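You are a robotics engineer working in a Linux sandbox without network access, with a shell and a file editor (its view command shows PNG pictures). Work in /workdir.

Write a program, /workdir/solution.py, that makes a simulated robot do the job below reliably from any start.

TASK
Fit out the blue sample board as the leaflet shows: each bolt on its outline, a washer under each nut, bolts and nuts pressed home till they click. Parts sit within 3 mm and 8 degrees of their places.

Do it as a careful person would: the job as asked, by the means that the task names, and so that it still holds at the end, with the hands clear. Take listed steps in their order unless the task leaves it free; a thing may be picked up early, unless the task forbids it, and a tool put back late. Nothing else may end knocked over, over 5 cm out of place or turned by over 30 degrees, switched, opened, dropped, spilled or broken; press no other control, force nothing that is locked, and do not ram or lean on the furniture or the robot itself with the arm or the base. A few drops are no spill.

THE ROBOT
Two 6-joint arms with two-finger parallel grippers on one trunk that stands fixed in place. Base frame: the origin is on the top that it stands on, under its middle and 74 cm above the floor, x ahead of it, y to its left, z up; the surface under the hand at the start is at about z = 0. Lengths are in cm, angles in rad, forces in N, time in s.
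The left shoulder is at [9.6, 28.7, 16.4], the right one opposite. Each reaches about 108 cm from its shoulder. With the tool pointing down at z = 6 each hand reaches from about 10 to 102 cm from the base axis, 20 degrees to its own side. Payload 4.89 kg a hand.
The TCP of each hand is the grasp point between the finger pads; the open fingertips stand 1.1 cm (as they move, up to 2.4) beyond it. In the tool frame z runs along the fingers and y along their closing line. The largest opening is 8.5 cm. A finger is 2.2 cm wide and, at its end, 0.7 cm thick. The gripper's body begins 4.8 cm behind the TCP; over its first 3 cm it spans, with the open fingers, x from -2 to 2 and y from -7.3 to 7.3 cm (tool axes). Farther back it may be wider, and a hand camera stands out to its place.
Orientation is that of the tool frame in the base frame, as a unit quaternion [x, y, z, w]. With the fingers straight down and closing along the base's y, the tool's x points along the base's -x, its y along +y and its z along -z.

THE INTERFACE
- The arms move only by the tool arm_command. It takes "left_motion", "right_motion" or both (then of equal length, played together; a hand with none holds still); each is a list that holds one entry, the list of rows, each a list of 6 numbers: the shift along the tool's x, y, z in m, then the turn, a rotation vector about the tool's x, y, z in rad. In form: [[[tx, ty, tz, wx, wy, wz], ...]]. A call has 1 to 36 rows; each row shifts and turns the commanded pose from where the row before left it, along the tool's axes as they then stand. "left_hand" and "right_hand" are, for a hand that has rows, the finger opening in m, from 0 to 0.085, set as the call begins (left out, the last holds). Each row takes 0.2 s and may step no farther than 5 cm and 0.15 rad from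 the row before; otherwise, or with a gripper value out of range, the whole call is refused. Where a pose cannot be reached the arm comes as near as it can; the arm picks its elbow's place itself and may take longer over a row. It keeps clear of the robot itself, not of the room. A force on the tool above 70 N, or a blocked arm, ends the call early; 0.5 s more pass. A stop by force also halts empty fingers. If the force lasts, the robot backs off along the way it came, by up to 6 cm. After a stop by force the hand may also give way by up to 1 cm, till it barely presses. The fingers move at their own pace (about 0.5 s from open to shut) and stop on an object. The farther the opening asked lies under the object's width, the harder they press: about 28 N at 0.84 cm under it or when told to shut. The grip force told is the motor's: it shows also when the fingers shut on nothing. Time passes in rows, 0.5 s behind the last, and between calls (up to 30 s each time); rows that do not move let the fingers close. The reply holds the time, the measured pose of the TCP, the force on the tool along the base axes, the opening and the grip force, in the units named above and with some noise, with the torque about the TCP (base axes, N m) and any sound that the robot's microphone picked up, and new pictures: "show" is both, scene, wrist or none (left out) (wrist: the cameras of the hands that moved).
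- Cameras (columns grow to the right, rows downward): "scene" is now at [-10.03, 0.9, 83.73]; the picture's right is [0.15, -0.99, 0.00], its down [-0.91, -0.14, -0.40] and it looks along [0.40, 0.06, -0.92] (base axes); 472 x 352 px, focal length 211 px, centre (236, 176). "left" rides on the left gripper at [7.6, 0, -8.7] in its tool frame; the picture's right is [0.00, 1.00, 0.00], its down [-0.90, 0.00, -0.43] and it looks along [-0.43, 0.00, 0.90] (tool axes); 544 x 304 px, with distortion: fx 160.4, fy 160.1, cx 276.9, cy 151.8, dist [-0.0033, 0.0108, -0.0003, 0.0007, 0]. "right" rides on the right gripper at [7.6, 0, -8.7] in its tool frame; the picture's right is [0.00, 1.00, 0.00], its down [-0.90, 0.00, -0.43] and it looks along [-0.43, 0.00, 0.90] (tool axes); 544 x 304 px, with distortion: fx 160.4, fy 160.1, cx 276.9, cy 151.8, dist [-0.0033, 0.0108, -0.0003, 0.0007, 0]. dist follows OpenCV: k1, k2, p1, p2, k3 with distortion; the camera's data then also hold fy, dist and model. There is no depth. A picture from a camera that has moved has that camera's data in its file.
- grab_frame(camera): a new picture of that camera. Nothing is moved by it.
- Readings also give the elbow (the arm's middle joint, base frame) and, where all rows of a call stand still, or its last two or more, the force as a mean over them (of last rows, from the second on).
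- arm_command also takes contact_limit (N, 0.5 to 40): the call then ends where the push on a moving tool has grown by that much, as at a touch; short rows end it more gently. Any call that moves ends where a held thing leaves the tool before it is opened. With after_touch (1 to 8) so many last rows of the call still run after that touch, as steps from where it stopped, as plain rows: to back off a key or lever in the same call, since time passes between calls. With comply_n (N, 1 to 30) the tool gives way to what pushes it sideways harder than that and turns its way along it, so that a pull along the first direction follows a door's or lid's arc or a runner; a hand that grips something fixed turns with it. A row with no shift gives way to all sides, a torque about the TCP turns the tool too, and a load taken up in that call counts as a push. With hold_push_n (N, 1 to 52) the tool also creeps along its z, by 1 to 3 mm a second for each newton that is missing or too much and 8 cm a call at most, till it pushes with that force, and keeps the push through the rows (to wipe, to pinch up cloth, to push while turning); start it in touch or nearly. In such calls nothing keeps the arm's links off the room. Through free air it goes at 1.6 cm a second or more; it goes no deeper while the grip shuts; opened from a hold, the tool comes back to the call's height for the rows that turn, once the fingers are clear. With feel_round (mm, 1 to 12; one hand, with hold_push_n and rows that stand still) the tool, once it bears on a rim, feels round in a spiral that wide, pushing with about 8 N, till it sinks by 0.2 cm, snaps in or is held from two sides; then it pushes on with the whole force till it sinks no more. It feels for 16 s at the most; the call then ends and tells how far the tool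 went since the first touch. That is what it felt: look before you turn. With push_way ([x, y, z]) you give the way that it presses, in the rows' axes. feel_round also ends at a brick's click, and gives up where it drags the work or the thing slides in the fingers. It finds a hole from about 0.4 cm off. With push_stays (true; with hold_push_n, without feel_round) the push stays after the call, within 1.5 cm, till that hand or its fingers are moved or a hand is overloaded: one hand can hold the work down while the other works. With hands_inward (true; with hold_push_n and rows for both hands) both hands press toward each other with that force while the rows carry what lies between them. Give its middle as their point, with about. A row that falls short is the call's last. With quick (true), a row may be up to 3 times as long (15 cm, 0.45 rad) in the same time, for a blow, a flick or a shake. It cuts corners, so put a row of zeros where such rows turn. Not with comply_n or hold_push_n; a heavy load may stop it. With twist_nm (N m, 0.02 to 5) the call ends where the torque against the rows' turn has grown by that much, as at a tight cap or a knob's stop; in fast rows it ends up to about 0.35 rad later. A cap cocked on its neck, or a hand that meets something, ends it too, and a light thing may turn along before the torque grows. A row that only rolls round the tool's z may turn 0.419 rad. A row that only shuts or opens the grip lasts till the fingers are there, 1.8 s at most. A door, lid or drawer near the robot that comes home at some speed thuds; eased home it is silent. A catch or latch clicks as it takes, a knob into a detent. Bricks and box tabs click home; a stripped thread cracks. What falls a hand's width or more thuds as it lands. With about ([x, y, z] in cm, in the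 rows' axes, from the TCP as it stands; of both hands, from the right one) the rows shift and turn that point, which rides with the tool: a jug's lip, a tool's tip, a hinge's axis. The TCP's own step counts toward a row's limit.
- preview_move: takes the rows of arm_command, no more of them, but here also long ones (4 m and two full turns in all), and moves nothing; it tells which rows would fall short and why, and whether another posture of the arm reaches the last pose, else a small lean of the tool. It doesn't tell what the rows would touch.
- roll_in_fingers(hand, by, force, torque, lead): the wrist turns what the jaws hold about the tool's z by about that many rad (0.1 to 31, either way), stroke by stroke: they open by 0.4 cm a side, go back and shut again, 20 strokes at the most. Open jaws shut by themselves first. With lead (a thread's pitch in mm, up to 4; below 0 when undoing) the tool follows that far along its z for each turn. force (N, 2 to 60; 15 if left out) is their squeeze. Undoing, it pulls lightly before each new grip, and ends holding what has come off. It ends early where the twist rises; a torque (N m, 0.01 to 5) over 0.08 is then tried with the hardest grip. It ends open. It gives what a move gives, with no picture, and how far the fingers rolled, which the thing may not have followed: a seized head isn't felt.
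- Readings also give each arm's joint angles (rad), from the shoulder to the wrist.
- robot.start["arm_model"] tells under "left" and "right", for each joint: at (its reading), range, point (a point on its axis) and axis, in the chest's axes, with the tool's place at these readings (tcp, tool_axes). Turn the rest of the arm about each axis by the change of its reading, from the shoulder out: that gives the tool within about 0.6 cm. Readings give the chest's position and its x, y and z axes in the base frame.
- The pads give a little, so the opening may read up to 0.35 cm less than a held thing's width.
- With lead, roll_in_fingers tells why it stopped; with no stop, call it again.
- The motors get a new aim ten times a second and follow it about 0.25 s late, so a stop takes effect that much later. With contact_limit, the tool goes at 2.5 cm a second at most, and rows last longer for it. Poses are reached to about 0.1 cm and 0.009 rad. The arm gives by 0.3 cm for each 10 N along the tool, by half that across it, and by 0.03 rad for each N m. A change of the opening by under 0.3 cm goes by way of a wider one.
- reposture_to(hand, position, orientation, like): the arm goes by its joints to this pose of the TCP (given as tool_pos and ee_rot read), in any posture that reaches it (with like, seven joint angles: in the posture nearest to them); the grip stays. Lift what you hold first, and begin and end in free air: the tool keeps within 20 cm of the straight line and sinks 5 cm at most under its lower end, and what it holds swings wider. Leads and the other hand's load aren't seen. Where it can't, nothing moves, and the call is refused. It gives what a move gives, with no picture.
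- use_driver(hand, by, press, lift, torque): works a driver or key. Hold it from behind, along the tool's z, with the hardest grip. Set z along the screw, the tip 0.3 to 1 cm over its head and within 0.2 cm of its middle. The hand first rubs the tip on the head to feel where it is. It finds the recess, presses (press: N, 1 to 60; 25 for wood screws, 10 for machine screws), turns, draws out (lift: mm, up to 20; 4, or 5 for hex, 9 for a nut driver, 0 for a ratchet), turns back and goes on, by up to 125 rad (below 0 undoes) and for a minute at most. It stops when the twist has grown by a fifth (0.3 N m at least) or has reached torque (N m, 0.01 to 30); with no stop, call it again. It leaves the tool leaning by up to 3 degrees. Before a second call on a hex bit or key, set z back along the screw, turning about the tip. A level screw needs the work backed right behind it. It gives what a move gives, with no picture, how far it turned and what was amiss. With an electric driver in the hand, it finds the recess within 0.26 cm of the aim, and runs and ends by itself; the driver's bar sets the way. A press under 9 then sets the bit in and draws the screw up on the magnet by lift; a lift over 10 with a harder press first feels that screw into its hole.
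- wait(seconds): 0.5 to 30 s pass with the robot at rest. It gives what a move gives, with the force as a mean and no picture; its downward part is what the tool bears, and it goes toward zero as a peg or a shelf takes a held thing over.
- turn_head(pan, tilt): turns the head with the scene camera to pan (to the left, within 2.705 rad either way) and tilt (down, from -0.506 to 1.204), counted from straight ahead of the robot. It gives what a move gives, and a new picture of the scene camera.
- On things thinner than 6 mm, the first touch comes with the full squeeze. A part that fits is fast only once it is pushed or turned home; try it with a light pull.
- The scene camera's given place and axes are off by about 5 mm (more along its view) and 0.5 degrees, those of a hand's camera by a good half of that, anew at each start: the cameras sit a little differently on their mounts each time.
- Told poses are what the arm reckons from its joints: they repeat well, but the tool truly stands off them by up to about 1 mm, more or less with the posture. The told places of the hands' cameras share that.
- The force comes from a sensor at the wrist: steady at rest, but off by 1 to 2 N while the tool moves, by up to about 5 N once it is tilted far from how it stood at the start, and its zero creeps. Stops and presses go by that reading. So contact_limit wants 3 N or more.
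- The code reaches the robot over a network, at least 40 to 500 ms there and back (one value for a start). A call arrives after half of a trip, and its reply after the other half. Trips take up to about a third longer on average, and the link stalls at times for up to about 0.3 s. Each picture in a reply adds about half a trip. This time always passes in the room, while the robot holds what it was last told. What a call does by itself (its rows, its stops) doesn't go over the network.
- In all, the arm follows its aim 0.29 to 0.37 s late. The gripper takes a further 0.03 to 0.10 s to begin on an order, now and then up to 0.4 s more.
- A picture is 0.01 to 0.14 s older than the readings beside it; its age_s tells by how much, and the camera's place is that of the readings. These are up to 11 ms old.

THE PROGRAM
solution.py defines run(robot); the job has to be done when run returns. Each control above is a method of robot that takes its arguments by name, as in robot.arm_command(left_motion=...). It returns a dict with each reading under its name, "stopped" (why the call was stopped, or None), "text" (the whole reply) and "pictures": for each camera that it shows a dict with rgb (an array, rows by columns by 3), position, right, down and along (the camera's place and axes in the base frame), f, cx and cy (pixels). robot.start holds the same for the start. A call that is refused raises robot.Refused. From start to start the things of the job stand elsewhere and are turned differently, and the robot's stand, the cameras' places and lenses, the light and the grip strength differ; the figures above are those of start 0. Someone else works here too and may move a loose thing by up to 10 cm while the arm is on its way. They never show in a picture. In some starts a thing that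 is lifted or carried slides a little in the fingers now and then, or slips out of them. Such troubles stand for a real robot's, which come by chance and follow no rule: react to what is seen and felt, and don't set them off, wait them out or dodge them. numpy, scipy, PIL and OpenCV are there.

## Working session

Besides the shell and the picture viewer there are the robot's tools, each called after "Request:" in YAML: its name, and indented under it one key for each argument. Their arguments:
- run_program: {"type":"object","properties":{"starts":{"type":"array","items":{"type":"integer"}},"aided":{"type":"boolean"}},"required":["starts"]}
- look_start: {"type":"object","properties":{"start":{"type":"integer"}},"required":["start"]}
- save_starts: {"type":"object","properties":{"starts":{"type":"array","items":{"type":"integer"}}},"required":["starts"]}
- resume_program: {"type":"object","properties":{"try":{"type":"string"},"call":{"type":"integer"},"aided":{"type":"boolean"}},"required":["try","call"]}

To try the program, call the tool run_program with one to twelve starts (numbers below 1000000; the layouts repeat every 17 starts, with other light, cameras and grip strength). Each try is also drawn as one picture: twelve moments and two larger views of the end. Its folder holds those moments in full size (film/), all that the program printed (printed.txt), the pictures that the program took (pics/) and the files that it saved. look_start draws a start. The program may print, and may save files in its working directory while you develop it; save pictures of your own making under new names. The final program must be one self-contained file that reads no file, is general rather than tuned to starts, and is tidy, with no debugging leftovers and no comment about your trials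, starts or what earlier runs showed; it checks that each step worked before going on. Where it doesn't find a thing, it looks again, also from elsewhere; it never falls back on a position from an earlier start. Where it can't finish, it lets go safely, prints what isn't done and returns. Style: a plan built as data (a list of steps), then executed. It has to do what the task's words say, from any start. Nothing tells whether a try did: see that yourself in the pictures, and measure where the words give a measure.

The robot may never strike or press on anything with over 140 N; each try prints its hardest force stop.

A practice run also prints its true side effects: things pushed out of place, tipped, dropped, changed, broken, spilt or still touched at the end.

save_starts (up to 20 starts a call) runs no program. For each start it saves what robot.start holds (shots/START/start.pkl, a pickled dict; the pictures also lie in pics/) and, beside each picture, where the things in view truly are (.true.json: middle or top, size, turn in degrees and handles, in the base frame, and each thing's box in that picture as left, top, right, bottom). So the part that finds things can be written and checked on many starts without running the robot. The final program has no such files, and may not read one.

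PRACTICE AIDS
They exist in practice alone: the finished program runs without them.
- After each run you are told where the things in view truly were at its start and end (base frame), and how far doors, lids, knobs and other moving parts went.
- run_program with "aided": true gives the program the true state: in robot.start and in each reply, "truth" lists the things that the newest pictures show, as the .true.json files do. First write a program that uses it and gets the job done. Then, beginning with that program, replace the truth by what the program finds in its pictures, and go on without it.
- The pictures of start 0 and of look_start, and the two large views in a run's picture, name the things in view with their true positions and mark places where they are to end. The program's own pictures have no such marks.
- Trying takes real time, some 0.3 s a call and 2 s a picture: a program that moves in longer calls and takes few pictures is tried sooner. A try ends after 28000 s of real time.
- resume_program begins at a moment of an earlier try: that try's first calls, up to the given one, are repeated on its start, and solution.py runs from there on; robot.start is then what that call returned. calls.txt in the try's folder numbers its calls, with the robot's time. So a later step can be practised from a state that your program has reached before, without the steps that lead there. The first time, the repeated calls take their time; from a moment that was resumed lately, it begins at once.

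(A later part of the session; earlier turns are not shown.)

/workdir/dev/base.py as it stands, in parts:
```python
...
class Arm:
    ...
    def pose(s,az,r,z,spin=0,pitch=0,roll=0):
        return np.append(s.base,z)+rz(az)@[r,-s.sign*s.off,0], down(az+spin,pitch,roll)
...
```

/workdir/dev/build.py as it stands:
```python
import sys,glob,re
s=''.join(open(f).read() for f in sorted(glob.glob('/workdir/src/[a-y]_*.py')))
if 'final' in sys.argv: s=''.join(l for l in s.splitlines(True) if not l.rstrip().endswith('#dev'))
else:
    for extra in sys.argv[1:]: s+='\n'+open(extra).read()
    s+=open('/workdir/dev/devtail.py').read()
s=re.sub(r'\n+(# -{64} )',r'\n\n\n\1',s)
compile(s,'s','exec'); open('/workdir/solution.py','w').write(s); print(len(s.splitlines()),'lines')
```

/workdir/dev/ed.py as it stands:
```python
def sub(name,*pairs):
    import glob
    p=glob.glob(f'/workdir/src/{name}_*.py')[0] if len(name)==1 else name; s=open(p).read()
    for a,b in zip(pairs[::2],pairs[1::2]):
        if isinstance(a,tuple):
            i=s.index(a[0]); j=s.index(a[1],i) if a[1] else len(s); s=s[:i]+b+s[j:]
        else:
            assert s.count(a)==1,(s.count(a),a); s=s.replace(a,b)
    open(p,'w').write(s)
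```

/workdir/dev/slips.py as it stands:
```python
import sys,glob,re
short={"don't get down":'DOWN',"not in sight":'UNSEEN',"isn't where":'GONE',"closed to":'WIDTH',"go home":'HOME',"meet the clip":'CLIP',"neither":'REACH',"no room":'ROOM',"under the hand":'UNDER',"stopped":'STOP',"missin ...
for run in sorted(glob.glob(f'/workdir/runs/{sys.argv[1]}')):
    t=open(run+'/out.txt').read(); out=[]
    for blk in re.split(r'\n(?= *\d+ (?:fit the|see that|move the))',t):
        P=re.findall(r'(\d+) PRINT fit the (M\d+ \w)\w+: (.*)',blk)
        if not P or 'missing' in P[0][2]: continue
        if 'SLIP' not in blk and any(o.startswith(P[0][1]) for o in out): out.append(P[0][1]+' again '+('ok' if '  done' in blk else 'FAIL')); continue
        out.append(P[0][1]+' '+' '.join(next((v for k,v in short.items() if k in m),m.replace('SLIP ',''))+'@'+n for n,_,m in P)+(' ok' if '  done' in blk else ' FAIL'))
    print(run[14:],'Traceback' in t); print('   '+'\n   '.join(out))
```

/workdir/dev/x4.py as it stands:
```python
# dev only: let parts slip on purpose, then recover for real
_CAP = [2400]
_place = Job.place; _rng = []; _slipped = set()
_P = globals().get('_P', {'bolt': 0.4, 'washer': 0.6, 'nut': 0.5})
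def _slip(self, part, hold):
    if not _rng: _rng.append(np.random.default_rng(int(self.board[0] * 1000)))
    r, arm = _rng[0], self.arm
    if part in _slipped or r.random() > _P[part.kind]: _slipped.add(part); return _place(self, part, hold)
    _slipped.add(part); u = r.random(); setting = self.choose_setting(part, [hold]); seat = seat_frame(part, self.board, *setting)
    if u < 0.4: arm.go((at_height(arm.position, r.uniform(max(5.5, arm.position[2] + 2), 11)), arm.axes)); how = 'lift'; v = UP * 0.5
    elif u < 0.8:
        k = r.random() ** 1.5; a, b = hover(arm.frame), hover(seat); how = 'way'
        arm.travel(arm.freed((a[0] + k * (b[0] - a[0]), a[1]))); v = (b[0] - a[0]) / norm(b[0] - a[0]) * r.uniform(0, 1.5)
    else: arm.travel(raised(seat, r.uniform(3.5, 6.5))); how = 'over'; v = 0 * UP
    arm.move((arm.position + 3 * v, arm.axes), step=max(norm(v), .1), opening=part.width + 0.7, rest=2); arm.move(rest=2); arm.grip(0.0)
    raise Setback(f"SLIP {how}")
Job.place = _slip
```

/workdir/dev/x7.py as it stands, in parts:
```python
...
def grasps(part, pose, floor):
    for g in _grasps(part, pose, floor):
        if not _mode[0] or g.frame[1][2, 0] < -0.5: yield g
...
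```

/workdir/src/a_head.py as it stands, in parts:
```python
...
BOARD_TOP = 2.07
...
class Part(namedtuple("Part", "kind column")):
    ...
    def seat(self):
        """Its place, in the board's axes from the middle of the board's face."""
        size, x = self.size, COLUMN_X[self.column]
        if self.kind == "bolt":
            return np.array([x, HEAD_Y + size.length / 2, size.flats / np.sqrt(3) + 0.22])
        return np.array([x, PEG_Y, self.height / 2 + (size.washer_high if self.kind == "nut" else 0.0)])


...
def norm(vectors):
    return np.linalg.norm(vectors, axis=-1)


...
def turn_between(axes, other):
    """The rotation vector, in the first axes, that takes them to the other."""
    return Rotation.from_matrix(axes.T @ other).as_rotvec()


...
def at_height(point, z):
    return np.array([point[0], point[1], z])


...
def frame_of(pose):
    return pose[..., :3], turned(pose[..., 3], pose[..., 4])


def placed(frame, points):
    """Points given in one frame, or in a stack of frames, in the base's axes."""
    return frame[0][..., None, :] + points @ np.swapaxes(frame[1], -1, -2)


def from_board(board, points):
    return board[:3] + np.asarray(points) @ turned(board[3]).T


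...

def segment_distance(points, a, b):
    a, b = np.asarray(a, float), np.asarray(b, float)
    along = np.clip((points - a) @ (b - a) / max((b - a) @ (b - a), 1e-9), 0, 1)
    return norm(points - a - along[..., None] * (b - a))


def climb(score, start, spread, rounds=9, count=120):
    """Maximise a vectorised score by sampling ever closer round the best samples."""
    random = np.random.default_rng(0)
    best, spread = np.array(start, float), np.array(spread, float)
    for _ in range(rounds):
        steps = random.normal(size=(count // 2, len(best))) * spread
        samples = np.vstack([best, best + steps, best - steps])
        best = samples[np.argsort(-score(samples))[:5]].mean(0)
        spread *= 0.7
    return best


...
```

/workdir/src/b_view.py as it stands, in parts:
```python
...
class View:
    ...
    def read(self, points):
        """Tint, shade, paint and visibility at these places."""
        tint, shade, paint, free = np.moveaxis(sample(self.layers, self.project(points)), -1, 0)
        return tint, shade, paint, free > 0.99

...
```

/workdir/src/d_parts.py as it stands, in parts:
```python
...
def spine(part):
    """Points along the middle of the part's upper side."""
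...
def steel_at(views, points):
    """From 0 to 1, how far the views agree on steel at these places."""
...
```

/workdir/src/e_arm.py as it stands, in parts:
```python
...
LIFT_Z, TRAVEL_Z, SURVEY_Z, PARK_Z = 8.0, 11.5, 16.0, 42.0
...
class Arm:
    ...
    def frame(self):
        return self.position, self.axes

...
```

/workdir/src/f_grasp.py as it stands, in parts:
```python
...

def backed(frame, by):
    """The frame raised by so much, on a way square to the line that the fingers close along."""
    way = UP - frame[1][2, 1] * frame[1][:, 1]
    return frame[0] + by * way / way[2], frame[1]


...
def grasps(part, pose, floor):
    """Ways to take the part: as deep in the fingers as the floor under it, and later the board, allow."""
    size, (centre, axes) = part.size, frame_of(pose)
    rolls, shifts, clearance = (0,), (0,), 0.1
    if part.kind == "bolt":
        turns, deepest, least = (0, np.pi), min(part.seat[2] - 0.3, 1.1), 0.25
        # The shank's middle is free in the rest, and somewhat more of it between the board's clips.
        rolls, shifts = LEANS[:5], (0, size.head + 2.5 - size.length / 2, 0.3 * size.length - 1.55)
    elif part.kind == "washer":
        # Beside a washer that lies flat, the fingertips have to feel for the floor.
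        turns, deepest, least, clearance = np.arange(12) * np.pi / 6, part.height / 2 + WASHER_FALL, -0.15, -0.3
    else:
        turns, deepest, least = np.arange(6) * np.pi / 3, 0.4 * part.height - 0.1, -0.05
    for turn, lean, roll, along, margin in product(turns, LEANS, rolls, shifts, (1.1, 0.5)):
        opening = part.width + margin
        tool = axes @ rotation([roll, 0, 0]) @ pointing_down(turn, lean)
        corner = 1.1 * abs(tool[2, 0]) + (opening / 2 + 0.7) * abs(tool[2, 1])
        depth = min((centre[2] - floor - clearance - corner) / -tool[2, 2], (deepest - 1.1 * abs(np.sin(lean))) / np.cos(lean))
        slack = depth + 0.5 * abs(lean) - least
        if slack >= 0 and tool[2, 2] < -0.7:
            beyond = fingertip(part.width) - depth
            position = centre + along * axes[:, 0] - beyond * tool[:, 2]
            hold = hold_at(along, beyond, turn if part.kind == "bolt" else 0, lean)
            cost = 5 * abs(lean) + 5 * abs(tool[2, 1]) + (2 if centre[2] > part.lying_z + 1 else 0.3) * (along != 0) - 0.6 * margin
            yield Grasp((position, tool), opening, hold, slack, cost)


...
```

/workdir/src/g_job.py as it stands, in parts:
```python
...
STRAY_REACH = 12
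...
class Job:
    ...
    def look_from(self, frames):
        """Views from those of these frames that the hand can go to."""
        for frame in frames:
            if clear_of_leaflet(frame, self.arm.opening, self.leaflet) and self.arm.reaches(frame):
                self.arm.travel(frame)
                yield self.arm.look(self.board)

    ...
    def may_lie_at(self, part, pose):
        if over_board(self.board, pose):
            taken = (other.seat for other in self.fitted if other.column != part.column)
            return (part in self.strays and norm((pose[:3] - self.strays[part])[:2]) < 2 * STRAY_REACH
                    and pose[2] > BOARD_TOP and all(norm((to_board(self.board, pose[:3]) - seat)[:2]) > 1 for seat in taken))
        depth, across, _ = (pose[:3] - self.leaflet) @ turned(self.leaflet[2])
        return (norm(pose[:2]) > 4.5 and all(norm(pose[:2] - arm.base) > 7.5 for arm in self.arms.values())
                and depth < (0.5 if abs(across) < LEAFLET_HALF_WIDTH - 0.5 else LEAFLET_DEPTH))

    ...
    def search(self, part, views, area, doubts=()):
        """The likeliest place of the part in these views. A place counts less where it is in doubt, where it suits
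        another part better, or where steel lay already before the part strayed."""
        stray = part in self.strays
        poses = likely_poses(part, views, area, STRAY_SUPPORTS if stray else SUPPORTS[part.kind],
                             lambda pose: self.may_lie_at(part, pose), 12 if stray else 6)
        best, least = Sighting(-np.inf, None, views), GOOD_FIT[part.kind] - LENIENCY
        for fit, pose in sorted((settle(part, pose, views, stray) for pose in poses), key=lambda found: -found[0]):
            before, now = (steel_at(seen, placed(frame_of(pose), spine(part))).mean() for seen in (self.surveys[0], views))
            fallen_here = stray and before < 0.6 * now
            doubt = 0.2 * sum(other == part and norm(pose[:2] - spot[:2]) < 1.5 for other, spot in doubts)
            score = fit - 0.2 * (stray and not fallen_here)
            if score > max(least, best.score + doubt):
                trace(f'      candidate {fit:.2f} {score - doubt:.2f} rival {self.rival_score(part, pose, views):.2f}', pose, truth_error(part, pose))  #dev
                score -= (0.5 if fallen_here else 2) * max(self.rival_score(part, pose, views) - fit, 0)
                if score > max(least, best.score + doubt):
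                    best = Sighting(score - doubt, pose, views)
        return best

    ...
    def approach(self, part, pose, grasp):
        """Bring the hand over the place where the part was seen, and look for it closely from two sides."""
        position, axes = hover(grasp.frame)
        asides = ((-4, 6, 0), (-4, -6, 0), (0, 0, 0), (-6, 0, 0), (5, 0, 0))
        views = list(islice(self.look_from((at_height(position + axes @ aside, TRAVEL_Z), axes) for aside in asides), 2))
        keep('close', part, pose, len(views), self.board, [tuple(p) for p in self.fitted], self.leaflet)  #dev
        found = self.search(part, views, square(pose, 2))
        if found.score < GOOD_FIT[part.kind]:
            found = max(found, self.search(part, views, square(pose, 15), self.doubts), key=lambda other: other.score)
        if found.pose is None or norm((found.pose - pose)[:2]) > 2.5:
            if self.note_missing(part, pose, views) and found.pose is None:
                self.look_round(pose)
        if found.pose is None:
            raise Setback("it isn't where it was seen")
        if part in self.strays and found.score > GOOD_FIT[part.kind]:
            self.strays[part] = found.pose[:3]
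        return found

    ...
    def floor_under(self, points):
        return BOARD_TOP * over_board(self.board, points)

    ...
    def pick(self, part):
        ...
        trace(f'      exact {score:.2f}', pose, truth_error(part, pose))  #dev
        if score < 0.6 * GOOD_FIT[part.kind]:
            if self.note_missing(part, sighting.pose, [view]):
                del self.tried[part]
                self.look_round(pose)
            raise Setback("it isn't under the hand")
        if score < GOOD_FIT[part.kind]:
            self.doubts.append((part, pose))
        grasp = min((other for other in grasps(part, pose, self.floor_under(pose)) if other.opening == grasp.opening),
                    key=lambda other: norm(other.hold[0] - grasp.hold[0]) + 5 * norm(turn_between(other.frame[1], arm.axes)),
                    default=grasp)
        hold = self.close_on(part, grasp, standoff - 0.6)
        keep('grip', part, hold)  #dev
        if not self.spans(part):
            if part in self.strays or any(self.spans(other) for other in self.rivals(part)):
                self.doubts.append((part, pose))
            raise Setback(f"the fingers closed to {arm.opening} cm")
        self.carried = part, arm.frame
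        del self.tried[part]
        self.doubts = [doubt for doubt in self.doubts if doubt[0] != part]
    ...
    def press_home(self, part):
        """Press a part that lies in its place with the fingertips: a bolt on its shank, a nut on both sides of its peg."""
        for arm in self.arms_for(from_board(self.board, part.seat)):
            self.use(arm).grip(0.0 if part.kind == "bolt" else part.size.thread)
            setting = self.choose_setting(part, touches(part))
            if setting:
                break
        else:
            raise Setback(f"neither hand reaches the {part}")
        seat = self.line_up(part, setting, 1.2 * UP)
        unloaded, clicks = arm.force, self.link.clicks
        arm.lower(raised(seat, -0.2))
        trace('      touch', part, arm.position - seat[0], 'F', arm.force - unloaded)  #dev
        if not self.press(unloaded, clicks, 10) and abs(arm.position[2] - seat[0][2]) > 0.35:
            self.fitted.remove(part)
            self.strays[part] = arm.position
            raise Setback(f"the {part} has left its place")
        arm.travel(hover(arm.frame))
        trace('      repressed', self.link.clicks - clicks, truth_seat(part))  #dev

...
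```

View /workdir/runs/023_start96/film.png

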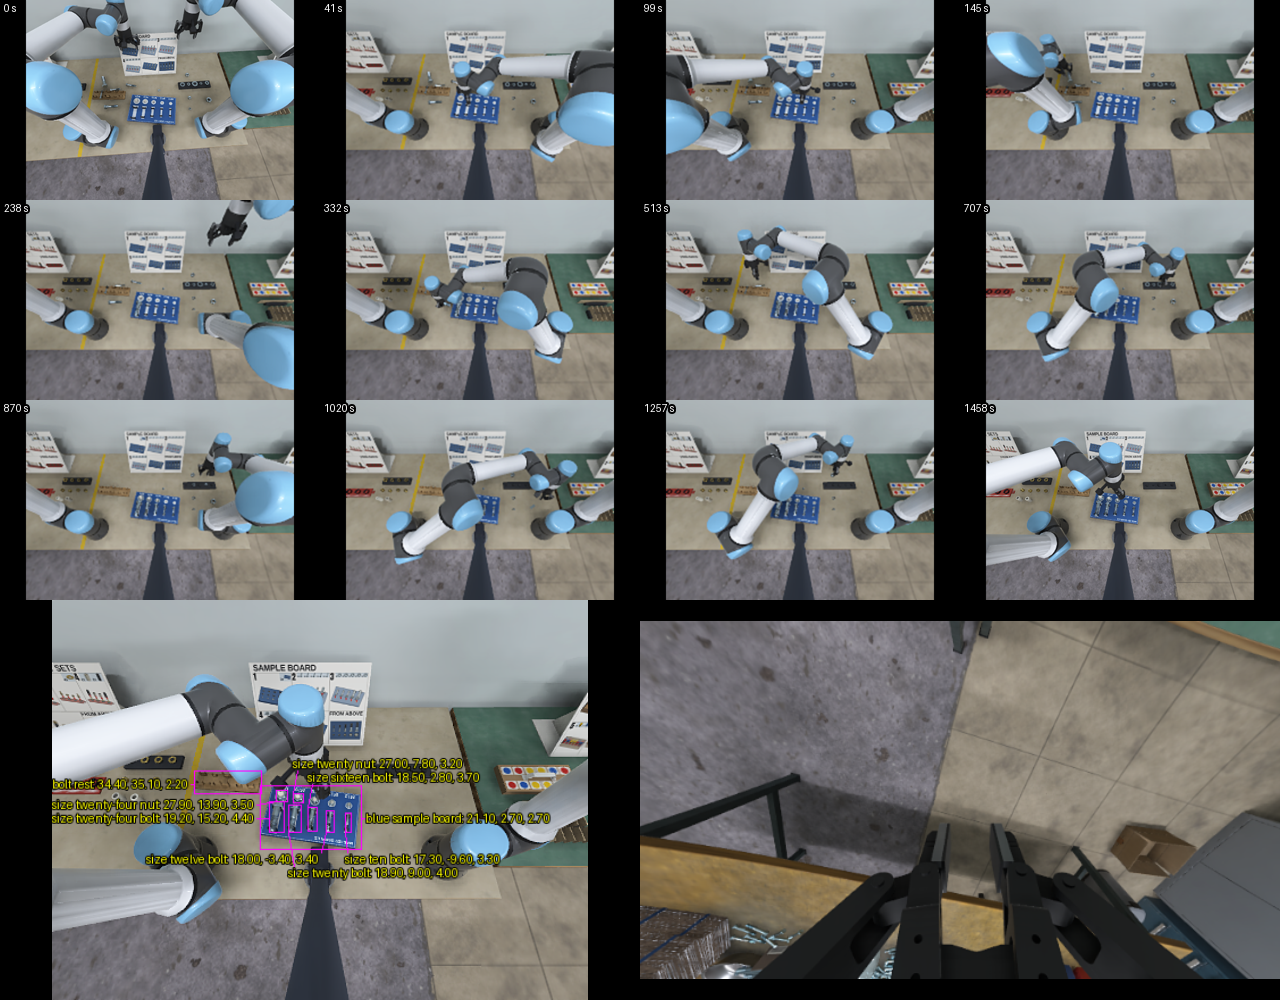

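```bash
cd /workdir && python3 - <<'E'
exec(open('dev/ed.py').read())
sub('a',('def segment_distance','def climb'),'')
sub('f','''        depth = min((centre[2] - floor - clearance - corner) / -tool[2, 2], (deepest - 1.1 * abs(np.sin(lean))) / np.cos(lean))
''','''        depth = min((centre[2] - floor - clearance - corner) / -tool[2, 2],
                    (deepest - 1.1 * abs(np.sin(lean))) / np.cos(lean))
''',
'''            cost = 5 * abs(lean) + 5 * abs(tool[2, 1]) + (2 if centre[2] > part.lying_z + 1 else 0.3) * (along != 0) - 0.6 * margin
''','''            off_middle = (along != 0) * (2 if centre[2] > part.lying_z + 1 else 0.3)
            cost = 5 * abs(lean) + 5 * abs(tool[2, 1]) + off_middle - 0.6 * margin
''')
sub('g',('            taken = (other.seat','        depth, across, _ = (pose[:3]'),'''            taken = (from_board(self.board, other.seat) for other in self.fitted if other.column != part.column)
            return (part in self.strays and norm(pose[:2] - self.strays[part][:2]) < 2 * STRAY_REACH
                    and pose[2] > BOARD_TOP and all(norm(pose[:2] - seat[:2]) > 1 for seat in taken))
''',
'''            before, now = (steel_at(seen, placed(frame_of(pose), spine(part))).mean() for seen in (self.surveys[0], views))
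            fallen_here = stray and before < 0.6 * now
''','''            back = placed(frame_of(pose), spine(part))
            fallen_here = stray and steel_at(self.surveys[0], back).mean() < 0.6 * steel_at(views, back).mean()
''',
'''        views = list(islice(self.look_from((at_height(position + axes @ aside, TRAVEL_Z), axes) for aside in asides), 2))
''','''        frames = ((at_height(position + axes @ aside, TRAVEL_Z), axes) for aside in asides)
        views = list(islice(self.look_from(frames), 2))
''',
('        grasp = min((other for other in grasps(part, pose, self.floor_under','        hold = self.close_on'),'''        grasp = renewed(grasp, grasps(part, pose, self.floor_under(pose)))
''',
'''"""Press a part that lies in its place with the fingertips: a bolt on its shank, a nut on both sides of its peg."""''',
'''"""Press a part in its place with the fingertips: a bolt on its shank, a nut on both sides of its peg."""''')
sub('f','def backed(','''def renewed(grasp, others):
    """Of these grasps, the one most like that one."""
    def change(other):
        return norm(other.hold[0] - grasp.hold[0]) + 5 * norm(turn_between(other.frame[1], grasp.frame[1]))

    return min((other for other in others if other.opening == grasp.opening), key=change, default=grasp)


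def backed(''')
E
python3 dev/build.py final && python3 dev/lint.py; sed -i 's/^_CAP = \[2400\]/_CAP = [1400]/; s/{.bolt.: 0.4, .washer.: 0.6, .nut.: 0.5}/{"bolt": 0.35, "washer": 0.25, "nut": 0.35}/' dev/x4.py; head -4 dev/x4.py; python3 dev/build.py dev/x4.py; python3 dev/slips.py '02[013]*' 2>&1 | tail -22 | cut -c1-170
```

```text
1569 lines
unused def run
undefined set()
# dev only: let parts slip on purpose, then recover for real
_CAP = [1400]
_place = Job.place; _rng = []; _slipped = set()
_P = globals().get('_P', {"bolt": 0.35, "washer": 0.25, "nut": 0.35})
1662 lines
023_start103 False
   
023_start104 False
   M12 n STOP@633 ok
   M10 n STOP@709 ok
023_start114 False
   
023_start90 False
   M24 b STOP@80 ok
023_start91 False
   
023_start92 False
   
023_start94 False
   
023_start96 False
   M20 b STOP@145 ok
   M12 b DOWN@288 ok
   M24 n STOP@604 STOP@663 ok
   M20 n STOP@737 ok
023_start98 False
   M10 n UNDER@664 ok
```

Request:
run_program:
  starts: [1,2,5,6,7,10,11,12,15,16]
  aided: true

```text
start 1: the program ran to its end; ended at 1111 s after 743 calls; force stops 0; side effects: none; picture: runs/024_start1/film.png
truly, at the start (base frame, cm): blue sample board middle [33.5, 12.7, 2.7], turned -93.0 degrees; size ten washer middle [42.1, -23.9, 2.7], turned -86.0 degrees; size twelve washer middle [41.5, -14.3, 2.7], turned -86.0 degrees; size sixteen washer middle [42.4, -28.7, 2.8], turned -86.0 degrees; size twenty washer middle [41.2, -9.6, 2.8], turned -86.0 degrees; size twenty-four washer middle [41.8, -19.1, 2.8], turned -86.0 degrees; size ten nut middle [53.0, -12.4, 0.4], turned 96.0 degrees; size ten bolt middle [36.8, 49.6, 2.3], turned -85.0 degrees; size twelve bolt middle [45.3, 42.8, 0.8], turned 156.0 degrees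; size sixteen nut middle [48.5, -2.3, 0.7], turned 168.0 degrees; size twenty nut middle [12.3, -8.5, 0.8], turned -169.0 degrees; size twenty bolt middle [38.0, 34.7, 3.1], turned -85.0 degrees; size twenty-four nut middle [27.9, -8.2, 1.0], turned 80.0 degrees; size twenty-four bolt middle [28.3, 58.8, 1.7], turned -168.0 degrees; leaflet middle [61.4, 13.0, 13.3], turned -90.0 degrees; pivot washer middle [43.5, 67.4, 2.8], turned -90.0 degrees
truly, at the end (base frame, cm): blue sample board middle [33.4, 12.7, 2.7], turned -93.0 degrees; size ten washer middle [29.1, 25.6, 2.2], turned 30.0 degrees; size twelve washer middle [28.8, 19.4, 2.2], turned -179.0 degrees; size sixteen washer middle [28.4, 13.2, 2.3], turned 1.0 degrees; size twenty washer middle [28.1, 7.1, 2.3], turned 1.0 degrees; size twenty-four washer middle [27.8, 0.8, 2.3], turned -177.0 degrees; size ten nut middle [29.1, 25.6, 2.7], turned 27.0 degrees; size ten bolt middle [36.1, 25.2, 3.3], turned -93.0 degrees; size twelve nut middle [28.8, 19.4, 2.9], turned -93.0 degrees; size twelve bolt middle [36.0, 19.0, 3.4], turned -93.0 degrees; size sixteen nut middle [28.4, 13.2, 3.1], turned 147.0 degrees; size sixteen bolt middle [36.0, 12.8, 3.7], turned -93.0 degrees; size twenty nut middle [28.1, 7.1, 3.2], turned -34.0 degrees; size twenty bolt middle [36.3, 6.6, 4.0], turned -93.0 degrees; size twenty-four nut middle [27.7, 0.9, 3.5], turned 147.0 degrees; size twenty-four bolt middle [36.6, 0.4, 4.4], turned -93.0 degrees

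start 2: the program ran to its end; ended at 3007 s after 1401 calls; force stops 0; side effects: none; picture: runs/024_start2/film.png
truly, at the start (base frame, cm): blue sample board middle [20.8, 3.8, 2.7], turned 94.0 degrees; size twenty washer middle [34.0, -19.9, 2.8], turned -83.0 degrees; size twenty-four washer middle [35.2, -29.5, 2.8], turned -83.0 degrees; size ten nut middle [42.9, -25.5, 0.4], turned 58.0 degrees; size ten bolt middle [30.9, 40.4, 2.3], turned -92.0 degrees; size twelve bolt middle [41.8, 36.2, 0.8], turned -63.0 degrees; size sixteen bolt middle [28.8, 50.6, 1.0], turned 143.0 degrees; size twenty nut middle [0.8, -29.6, 0.8], turned 175.0 degrees; size twenty bolt middle [38.3, 7.1, 1.3], turned 48.0 degrees; size twenty-four nut middle [22.5, -24.6, 1.0], turned 42.0 degrees; size twenty-four bolt middle [21.1, 29.3, 1.7], turned 26.0 degrees; leaflet middle [56.4, 3.0, 13.3], turned -90.0 degrees; bolt rest middle [30.6, 35.2, 2.2], turned -92.0 degrees; washer board middle [35.2, -29.5, 1.6], turned -83.0 degrees
truly, at the end (base frame, cm): blue sample board middle [20.9, 3.8, 2.7], turned 94.0 degrees; size twenty washer middle [34.0, -19.9, 2.8], turned -83.0 degrees; size twenty-four washer middle [35.2, -29.5, 2.8], turned -83.0 degrees; size ten bolt middle [19.9, -9.0, 3.3], turned 93.0 degrees; size twelve bolt middle [19.2, -2.8, 3.4], turned -87.0 degrees; size sixteen bolt middle [20.4, 3.5, 3.7], turned 92.0 degrees; size twenty nut middle [0.8, -29.6, 0.8], turned 175.0 degrees; size twenty bolt middle [17.3, 9.5, 4.0], turned 94.0 degrees; size twenty-four nut middle [22.5, -24.6, 1.0], turned 42.0 degrees; size twenty-four bolt middle [16.3, 15.6, 4.4], turned 94.0 degrees; bolt rest middle [30.6, 35.2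, 2.2], turned -92.0 degrees; leaflet middle [56.4, 3.0, 13.3], turned -90.0 degrees; washer board middle [35.2, -29.5, 1.6], turned -83.0 degrees

start 5: the program ran to its end; ended at 1918 s after 1215 calls; force stops 0; side effects: none; picture: runs/024_start5/film.png
truly, at the start (base frame, cm): blue sample board middle [25.1, 2.5, 2.7], turned -4.0 degrees; size ten washer middle [38.4, -34.6, 2.7], turned -77.0 degrees; size twelve washer middle [36.4, -25.3, 2.7], turned -77.0 degrees; size twenty washer middle [35.3, -20.6, 2.8], turned -77.0 degrees; size twenty-four washer middle [37.4, -30.0, 2.8], turned -77.0 degrees; size ten bolt middle [35.4, 40.5, 2.3], turned -94.0 degrees; size twelve bolt middle [26.9, 39.1, 0.8], turned -160.0 degrees; size sixteen nut middle [48.5, -42.3, 0.7], turned -10.0 degrees; size sixteen bolt middle [33.9, 49.9, 1.0], turned -58.0 degrees; size twenty nut middle [48.5, -28.3, 0.8], turned -91.0 degrees; size twenty bolt middle [22.5, 26.3, 1.3], turned 88.0 degrees; size twenty-four nut middle [25.9, -34.3, 1.0], turned 24.0 degrees; size twenty-four bolt middle [44.2, 21.8, 1.7], turned 168.0 degrees; leaflet middle [60.1, 0.4, 13.3], turned -94.0 degrees; washer board middle [37.4, -30.0, 1.6], turned -77.0 degrees; bolt rest middle [35.0, 35.3, 2.2], turned -94.0 degrees
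truly, at the end (base frame, cm): blue sample board middle [25.0, 2.6, 2.7], turned -4.0 degrees; size ten washer middle [12.0, -1.4, 2.2], turned 69.0 degrees; size twelve washer middle [18.1, -1.9, 2.2], turned -110.0 degrees; size sixteen washer middle [24.3, -2.4, 2.3], turned 100.0 degrees; size twenty washer middle [30.5, -2.8, 2.3], turned 47.0 degrees; size twenty-four washer middle [36.7, -3.3, 2.3], turned -80.0 degrees; size ten nut middle [12.0, -1.4, 2.7], turned -124.0 degrees; size ten bolt middle [12.5, 5.5, 3.3], turned -5.0 degrees; size twelve nut middle [18.2, -1.9, 2.9], turned 116.0 degrees; size twelve bolt middle [18.7, 5.3, 3.4], turned -4.0 degrees; size sixteen nut middle [24.3, -2.4, 3.1], turned 115.0 degrees; size sixteen bolt middle [24.9, 5.2, 3.7], turned -4.0 degrees; size twenty nut middle [30.5, -2.9, 3.2], turned -124.0 degrees; size twenty bolt middle [31.1, 5.3, 4.0], turned 176.0 degrees; size twenty-four nut middle [36.7, -3.3, 3.5], turned 175.0 degrees; size twenty-four bolt middle [37.4, 5.5, 4.4], turned -4.0 degrees

start 6: the program ran to its end; ended at 1363 s after 914 calls; force stops 0; side effects: none; picture: runs/024_start6/film.png
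truly, at the start (base frame, cm): blue sample board middle [38.6, 13.6, 2.7], turned -88.0 degrees; size ten washer middle [41.1, -24.2, 2.7], turned -84.0 degrees; size twelve washer middle [40.0, -14.6, 2.7], turned -84.0 degrees; size sixteen washer middle [41.6, -29.0, 2.8], turned -84.0 degrees; size twenty washer middle [39.5, -9.9, 2.8], turned -84.0 degrees; size twenty-four washer middle [40.6, -19.4, 2.8], turned -84.0 degrees; size ten nut middle [40.9, -41.6, 0.4], turned 140.0 degrees; size ten bolt middle [36.0, 49.7, 2.3], turned -86.0 degrees; size twelve bolt middle [46.8, 40.0, 0.8], turned -131.0 degrees; size sixteen bolt middle [42.3, 55.5, 1.6], turned 90.0 degrees; size twenty nut middle [19.2, -16.4, 0.8], turned 156.0 degrees; size twenty bolt middle [21.2, 43.7, 1.3], turned 15.0 degrees; size twenty-four bolt middle [31.0, 58.9, 1.5], turned -86.0 degrees; leaflet middle [61.4, 13.0, 13.3], turned -90.0 degrees; washer board middle [40.6, -19.4, 1.6], turned -84.0 degrees; bolt rest middle [36.4, 44.4, 2.2], turned -86.0 degrees
truly, at the end (base frame, cm): blue sample board middle [38.6, 13.6, 2.7], turned -88.0 degrees; size ten washer middle [33.2, 26.2, 2.2], turned -21.0 degrees; size twelve washer middle [33.5, 20.0, 2.2], turned -170.0 degrees; size sixteen washer middle [33.6, 13.8, 2.3], turned -165.0 degrees; size twenty washer middle [33.7, 7.6, 2.3], turned 9.0 degrees; size twenty-four washer middle [34.0, 1.4, 2.3], turned 9.0 degrees; size ten nut middle [33.2, 26.2, 2.7], turned 152.0 degrees; size ten bolt middle [40.2, 26.4, 3.3], turned -88.0 degrees; size twelve nut middle [33.4, 20.0, 2.9], turned 152.0 degrees; size twelve bolt middle [40.6, 20.2, 3.4], turned -88.0 degrees; size sixteen nut middle [33.6, 13.8,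 3.1], turned 92.0 degrees; size sixteen bolt middle [41.2, 14.0, 3.7], turned -88.0 degrees; size twenty nut middle [33.7, 7.6, 3.2], turned -88.0 degrees; size twenty bolt middle [42.0, 7.8, 4.0], turned -88.0 degrees; size twenty-four nut middle [33.9, 1.4, 3.5], turned 32.0 degrees; size twenty-four bolt middle [42.8, 1.6, 4.4], turned -89.0 degrees

start 7: the program ran to its end; ended at 2724 s after 1401 calls; force stops 0; side effects: none; picture: runs/024_start7/film.png
truly, at the start (base frame, cm): blue sample board middle [36.9, 8.1, 2.7], turned -95.0 degrees; size ten washer middle [43.4, -29.3, 2.7], turned -80.0 degrees; size twelve washer middle [41.8, -19.8, 2.7], turned -80.0 degrees; size sixteen washer middle [44.2, -34.0, 2.8], turned -80.0 degrees; size twenty washer middle [41.0, -15.1, 2.8], turned -80.0 degrees; size twenty-four washer middle [42.6, -24.6, 2.8], turned -80.0 degrees; size ten nut middle [27.9, -40.0, 0.4], turned -174.0 degrees; size ten bolt middle [35.5, 45.1, 2.3], turned -90.0 degrees; size twelve bolt middle [43.5, 31.9, 0.8], turned -160.0 degrees; size sixteen nut middle [47.0, -40.4, 0.7], turned -179.0 degrees; size sixteen bolt middle [40.5, 54.2, 1.0], turned -113.0 degrees; size twenty nut middle [34.0, -40.3, 0.8], turned 9.0 degrees; size twenty-four nut middle [10.0, -23.1, 1.0], turned 76.0 degrees; size twenty-four bolt middle [21.4, 37.0, 1.7], turned 63.0 degrees; leaflet middle [60.5, 7.9, 13.3], turned -90.0 degrees; washer board middle [42.6, -24.6, 1.6], turned -80.0 degrees
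truly, at the end (base frame, cm): blue sample board middle [36.9, 8.1, 2.7], turned -95.0 degrees; size ten washer middle [35.3, -27.1, 1.6], turned 72.0 degrees; size twelve washer middle [32.5, 15.0, 2.2], turned -174.0 degrees; size sixteen washer middle [32.0, 8.8, 2.3], turned 9.0 degrees; size twenty washer middle [31.4, 2.6, 2.3], turned 10.0 degrees; size twenty-four washer middle [30.9, -3.5, 2.3], turned 6.0 degrees; size ten nut middle [27.9, -40.0, 0.4], turned -174.0 degrees; size ten bolt middle [40.0, 20.5, 3.3], turned -96.0 degrees; size twelve nut middle [23.5, -13.1, 0.5], turned 10.0 degrees; size twelve bolt middle [39.7, 14.3, 3.4], turned -95.0 degrees; size sixteen nut middle [32.0, 8.8, 3.1], turned -155.0 degrees; size sixteen bolt middle [39.5, 8.1, 3.7], turned -95.0 degrees; size twenty nut middle [31.4, 2.7, 3.2], turned 25.0 degrees; size twenty bolt middle [39.6, 1.9, 4.1], turned -95.0 degrees; size twenty-four nut middle [30.8, -3.5, 3.5], turned 144.0 degrees; size twenty-four bolt middle [39.6, -4.3, 4.4], turned -95.0 degrees

start 10: the program ran to its end; ended at 2198 s after 1401 calls; force stops 0; side effects: none; picture: runs/024_start10/film.png
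truly, at the start (base frame, cm): blue sample board middle [24.9, 3.1, 2.7], turned -3.0 degrees; size ten washer middle [37.5, -27.4, 2.7], turned -97.0 degrees; size twelve washer middle [38.6, -17.8, 2.7], turned -97.0 degrees; size sixteen washer middle [36.9, -32.1, 2.8], turned -97.0 degrees; size twenty washer middle [39.2, -13.1, 2.8], turned -97.0 degrees; size twenty-four washer middle [38.1, -22.6, 2.8], turned -97.0 degrees; size ten bolt middle [35.6, 41.2, 2.3], turned -86.0 degrees; size twelve bolt middle [45.6, 31.2, 0.8], turned 137.0 degrees; size sixteen bolt middle [23.9, 28.8, 1.0], turned 87.0 degrees; size twenty nut middle [29.7, -22.9, 0.8], turned 133.0 degrees; size twenty-four nut middle [45.9, -42.4, 1.0], turned 140.0 degrees; size twenty-four bolt middle [36.0, 36.0, 3.4], turned -86.0 degrees; leaflet middle [58.4, -8.1, 13.3], turned -92.0 degrees; washer board middle [38.1, -22.6, 1.6], turned -97.0 degrees; bolt rest middle [36.0, 35.9, 2.2], turned -86.0 degrees; washer board middle [43.5, 65.5, 1.6], turned -90.0 degrees
truly, at the end (base frame, cm): blue sample board middle [24.9, 3.1, 2.7], turned -3.0 degrees; size twenty washer middle [30.6, -2.2, 2.3], turned -102.0 degrees; size twenty-four washer middle [36.7, -2.6, 2.3], turned -106.0 degrees; size ten bolt middle [12.3, 5.8, 3.3], turned -3.0 degrees; size twelve bolt middle [18.5, 5.7, 3.4], turned -3.0 degrees; size sixteen nut middle [4.9, -25.7, 0.7], turned -62.0 degrees; size sixteen bolt middle [24.8, 5.8, 3.7], turned -3.0 degrees; size twenty nut middle [24.8, -20.2, 0.8], turned 122.0 degrees; size twenty bolt middle [31.0, 6.0, 4.0], turned -3.0 degrees; size twenty-four nut middle [45.9, -42.4, 1.0], turned 140.0 degrees; size twenty-four bolt middle [37.2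, 6.3, 4.4], turned -3.0 degrees; bolt rest middle [36.7, 36.2, 2.2], turned -87.0 degrees; leaflet middle [58.4, -8.1, 13.3], turned -92.0 degrees; pivot washer middle [43.5, 57.4, 2.8], turned -90.0 degrees; pivot nut middle [35.0, 56.8, 0.7], turned -51.0 degrees; pivot washer middle [43.5, 62.8, 2.8], turned -90.0 degrees

start 11: the program ran to its end; ended at 1659 s after 902 calls; force stops 0; side effects: none; picture: runs/024_start11/film.png
truly, at the start (base frame, cm): blue sample board middle [21.2, 2.7, 2.7], turned 81.0 degrees; size ten washer middle [39.3, -35.8, 2.7], turned -90.0 degrees; size twelve washer middle [39.3, -26.2, 2.7], turned -90.0 degrees; size sixteen washer middle [39.3, -40.6, 2.8], turned -90.0 degrees; size twenty washer middle [39.2, -21.4, 2.8], turned -90.0 degrees; size twenty-four washer middle [39.3, -31.0, 2.8], turned -90.0 degrees; size ten bolt middle [35.1, 40.3, 2.3], turned -94.0 degrees; size twelve nut middle [36.5, -3.0, 0.5], turned -66.0 degrees; size twelve bolt middle [39.5, 30.9, 0.9], turned -173.0 degrees; size sixteen bolt middle [42.1, 18.5, 1.0], turned 166.0 degrees; size twenty nut middle [49.2, -26.9, 0.8], turned 114.0 degrees; size twenty bolt middle [25.2, 32.5, 1.3], turned -174.0 degrees; size twenty-four nut middle [25.6, -39.3, 1.0], turned -85.0 degrees; size twenty-four bolt middle [46.7, 40.0, 1.7], turned -71.0 degrees; leaflet middle [61.4, 3.0, 13.3], turned -90.0 degrees; washer board middle [39.3, -31.0, 1.6], turned -90.0 degrees
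truly, at the end (base frame, cm): blue sample board middle [21.1, 2.7, 2.7], turned 81.0 degrees; size twelve washer middle [25.1, -4.4, 2.2], turned 171.0 degrees; size sixteen washer middle [26.0, 1.6, 2.3], turned -9.0 degrees; size twenty washer middle [27.0, 7.8, 2.3], turned -2.0 degrees; size twenty-four washer middle [27.9, 13.9, 2.3], turned -98.0 degrees; size ten nut middle [24.1, -10.6, 2.7], turned 142.0 degrees; size ten bolt middle [17.3, -9.6, 3.3], turned 82.0 degrees; size twelve nut middle [25.1, -4.5, 2.9], turned -38.0 degrees; size twelve bolt middle [17.9, -3.4, 3.4], turned 81.0 degrees; size sixteen nut middle [26.0, 1.6, 3.1], turned 141.0 degrees; size sixteen bolt middle [18.5, 2.8, 3.7], turned 82.0 degrees; size twenty nut middle [26.9, 7.8, 3.2], turned 82.0 degrees; size twenty bolt middle [18.8, 9.0, 4.0], turned 81.0 degrees; size twenty-four nut middle [27.9, 13.9, 3.5], turned -39.0 degrees; size twenty-four bolt middle [19.1, 15.2, 4.4], turned 81.0 degrees; bolt rest middle [34.4, 35.1, 2.2], turned -95.0 degrees

start 12: the program ran to its end; ended at 2038 s after 1092 calls; force stops 0; side effects: none; picture: runs/024_start12/film.png
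truly, at the start (base frame, cm): blue sample board middle [20.1, 7.7, 2.7], turned -90.0 degrees; size ten washer middle [39.0, -23.3, 2.7], turned -89.0 degrees; size twelve washer middle [38.8, -13.7, 2.7], turned -89.0 degrees; size sixteen washer middle [39.1, -28.1, 2.8], turned -89.0 degrees; size twenty washer middle [38.7, -8.9, 2.8], turned -89.0 degrees; size twenty-four washer middle [38.9, -18.5, 2.8], turned -89.0 degrees; size ten bolt middle [33.6, 48.6, 2.3], turned -81.0 degrees; size twelve bolt middle [42.1, 44.6, 0.8], turned -73.0 degrees; size sixteen nut middle [55.1, -29.0, 0.7], turned 26.0 degrees; size twenty nut middle [42.6, -43.4, 0.8], turned -146.0 degrees; size twenty bolt middle [35.9, 33.8, 3.1], turned -81.0 degrees; size twenty-four nut middle [22.6, -18.4, 1.0], turned -142.0 degrees; size twenty-four bolt middle [21.9, 40.7, 1.7], turned -16.0 degrees; leaflet middle [54.7, -1.4, 13.3], turned -94.0 degrees; washer board middle [38.9, -18.5, 1.6], turned -89.0 degrees; bolt rest middle [34.4, 43.4, 2.2], turned -81.0 degrees
truly, at the end (base frame, cm): blue sample board middle [20.4, 1.2, 2.7], turned -89.0 degrees; size ten washer middle [15.3, 13.9, 2.2], turned -178.0 degrees; size twelve washer middle [15.4, 7.7, 2.2], turned -165.0 degrees; size sixteen washer middle [15.4, 1.5, 2.3], turned -18.0 degrees; size twenty washer middle [15.5, -4.7, 2.3], turned 76.0 degrees; size twenty-four washer middle [15.6, -10.9, 2.3], turned -177.0 degrees; size ten nut middle [15.3, 13.9, 2.7], turned -149.0 degrees; size ten bolt middle [22.2, 13.9, 3.3], turned -90.0 degrees; size twelve nut middle [15.3, 7.7, 2.9], turned 150.0 degrees; size twelve bolt middle [22.6, 7.7, 3.4], turned -89.0 degrees; size sixteen nut middle [15.4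, 1.5, 3.1], turned -30.0 degrees; size sixteen bolt middle [23.0, 1.5, 3.7], turned -90.0 degrees; size twenty nut middle [15.5, -4.7, 3.2], turned 91.0 degrees; size twenty bolt middle [23.7, -4.7, 4.0], turned -89.0 degrees; size twenty-four nut middle [15.5, -10.9, 3.5], turned 150.0 degrees; size twenty-four bolt middle [24.4, -10.9, 4.5], turned -89.0 degrees

start 15: the program ran to its end; ended at 2451 s after 1401 calls; force stops 0; side effects: none; picture: runs/024_start15/film.png
truly, at the start (base frame, cm): blue sample board middle [33.5, 13.0, 2.7], turned -90.0 degrees; size ten washer middle [39.7, -23.0, 2.7], turned -75.0 degrees; size twelve washer middle [37.2, -13.7, 2.7], turned -75.0 degrees; size sixteen washer middle [40.9, -27.6, 2.8], turned -75.0 degrees; size twenty washer middle [35.9, -9.1, 2.8], turned -75.0 degrees; size twenty-four washer middle [38.4, -18.4, 2.8], turned -75.0 degrees; size ten bolt middle [35.5, 50.0, 2.3], turned -90.0 degrees; size sixteen nut middle [39.1, -39.8, 0.7], turned 173.0 degrees; size sixteen bolt middle [34.3, 62.8, 1.0], turned 108.0 degrees; size twenty nut middle [27.6, -16.3, 0.8], turned 178.0 degrees; size twenty-four nut middle [12.9, 4.9, 1.0], turned -87.0 degrees; size twenty-four bolt middle [47.6, 47.2, 1.7], turned -51.0 degrees; leaflet middle [57.2, 17.5, 13.3], turned -89.0 degrees; washer board middle [38.4, -18.4, 1.6], turned -75.0 degrees; bolt rest middle [35.5, 44.8, 2.2], turned -90.0 degrees; pivot washer middle [43.5, 67.4, 2.8], turned -90.0 degrees
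truly, at the end (base frame, cm): blue sample board middle [33.5, 13.0, 2.7], turned -90.0 degrees; size twenty washer middle [28.5, 7.2, 2.3], turned 22.0 degrees; size twenty-four washer middle [28.5, 0.9, 2.3], turned -16.0 degrees; size ten bolt middle [35.5, 25.7, 3.3], turned -91.0 degrees; size twelve bolt middle [35.8, 19.5, 3.4], turned -90.0 degrees; size sixteen bolt middle [36.1, 13.3, 3.7], turned 90.0 degrees; size twenty nut middle [30.2, 5.6, 3.8], turned -126.0 degrees; size twenty bolt middle [36.8, 7.1, 4.0], turned -90.0 degrees; size twenty-four nut middle [28.5, 0.9, 3.5], turned -150.0 degrees; size twenty-four bolt middle [37.4, 0.9, 4.5], turned -90.0 degrees; bolt rest middle [35.5, 44.8, 2.2], turned -90.0 degrees; leaflet middle [57.2, 17.5, 13.3], turned -89.0 degrees; white sleeve middle [27.0, 76.5, 1.9], turned -90.0 degrees

start 16: the program ran to its end; ended at 2396 s after 1401 calls; force stops 0; side effects: sb nut20 is still touched; picture: runs/024_start16/film.png
truly, at the start (base frame, cm): blue sample board middle [30.1, 2.1, 2.7], turned -89.0 degrees; size sixteen washer middle [32.6, -42.7, 2.8], turned -95.0 degrees; size twenty washer middle [34.5, -23.6, 2.8], turned -95.0 degrees; size twenty-four washer middle [33.6, -33.2, 2.8], turned -95.0 degrees; size ten bolt middle [30.5, 40.1, 2.3], turned -90.0 degrees; size twelve nut middle [45.7, -26.2, 0.5], turned 59.0 degrees; size twelve bolt middle [20.5, 36.9, 0.8], turned -131.0 degrees; size sixteen nut middle [12.7, -23.3, 0.7], turned 64.0 degrees; size sixteen bolt middle [36.2, 47.9, 1.7], turned 115.0 degrees; size twenty nut middle [47.9, -33.0, 0.8], turned -175.0 degrees; size twenty bolt middle [40.2, 27.3, 1.3], turned -76.0 degrees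; size twenty-four nut middle [9.6, -8.0, 1.0], turned 52.0 degrees; size twenty-four bolt middle [19.8, 30.1, 1.7], turned -85.0 degrees; leaflet middle [53.6, -0.5, 13.3], turned -86.0 degrees; washer board middle [33.6, -33.2, 1.6], turned -95.0 degrees
truly, at the end (base frame, cm): blue sample board middle [30.2, 2.1, 2.7], turned -88.0 degrees; size twelve washer middle [25.0, 8.5, 2.2], turned -4.0 degrees; size twenty washer middle [25.4, -3.9, 2.3], turned 174.0 degrees; size ten bolt middle [31.8, 14.8, 3.3], turned -88.0 degrees; size twelve nut middle [45.7, -26.2, 0.5], turned 59.0 degrees; size twelve bolt middle [32.2, 8.6, 3.4], turned -88.0 degrees; size sixteen nut middle [12.7, -23.3, 0.7], turned 64.0 degrees; size sixteen bolt middle [32.8, 2.5, 3.7], turned 91.0 degrees; size twenty nut middle [48.0, -32.9, 0.8], turned -175.0 degrees; size twenty bolt middle [33.6, -3.7, 4.0], turned -88.0 degrees; size twenty-four nut middle [25.5, -10.1, 3.5], turned -28.0 degrees; size twenty-four bolt middle [34.3, -9.9, 4.4], turned -89.0 degrees; washer board middle [33.6, -33.2, 1.6], turned -95.0 degrees; leaflet middle [53.6, -0.5, 13.3], turned -86.0 degrees
```

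```bash
cd /workdir; python3 dev/slips.py '024*' 2>&1 | cut -c1-190
```

```text
024_start1 False
   M24 w lift@321 ok
   M12 w way@465 ok
024_start10 False
   M20 b way@134 ok
   M10 b STOP@332 WIDTH@392 STOP@464 STOP@594 ok
   M16 w way@793 ok
   M12 w way@872 ok
   M10 w way@951 it stayed behind@1017 STOP@1049 UNDER@1125 STOP@1158 FAIL
   M10 w again FAIL
024_start11 False
   M24 b STOP@80 ok
   M16 b over@211 ok
   M12 b DOWN@305 ok
   M24 w way@434 ok
   M16 n STOP@724 ok
   M10 n way@846 ok
024_start12 False
   M24 b way@95 ok
   M10 b way@349 WIDTH@386 DOWN@420 ok
   M24 w lift@542 ok
   M20 w way@620 ok
   M24 n lift@803 ok
   M20 n lift@879 ok
   M10 n lift@1035 ok
024_start15 False
   M16 b lift@200 DOWN@234 DOWN@269 ok
   M12 b lift@392 ok
   M10 b way@489 ok
   M24 n way@752 ok
   M20 n way@827 GONE@926 GONE@1043 REACH@1111 GONE@1183 FAIL
   M20 n again FAIL
024_start16 False
   M24 b over@87 ok
   M16 b way@225 STOP@255 ok
   M10 b lift@387 ok
   M10 w way@629 it stayed behind@694 it stayed behind@757 it stayed behind@854 it stayed behind@919 FAIL
   M10 w again FAIL
024_start2 False
   M24 b lift@88 ok
   M16 b it has left the fingers@252 WIDTH@289 WIDTH@354 REACH@441 WIDTH@513 FAIL
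   M12 b way@547 ok
   M10 b way@650 ok
   M16 b again FAIL
024_start5 False
   M20 b lift@130 ok
   M10 b lift@329 ok
   M24 w way@430 ok
   M20 w UNDER@494 UNDER@514 UNDER@534 UNDER@554 UNDER@574 FAIL
   M12 w lift@639 ok
   M20 w way@750 STOP@788 ok
   M24 n over@959 ok
024_start6 False
   M16 b over@220 ok
   M10 b lift@355 ok
   M24 n STOP@634 ok
   M16 n STOP@745 ok
   M12 n STOP@822 ok
024_start7 False
   M24 b way@91 ok
   M10 b over@333 ok
   M10 w way@557 it stayed behind@624 STOP@653 it stayed behind@751 STOP@784 FAIL
   M10 w again FAIL
   M24 n UNDER@1135 way@1175 ok
   M12 n STOP@1327 STOP@1346 STOP@1399 FAIL
```

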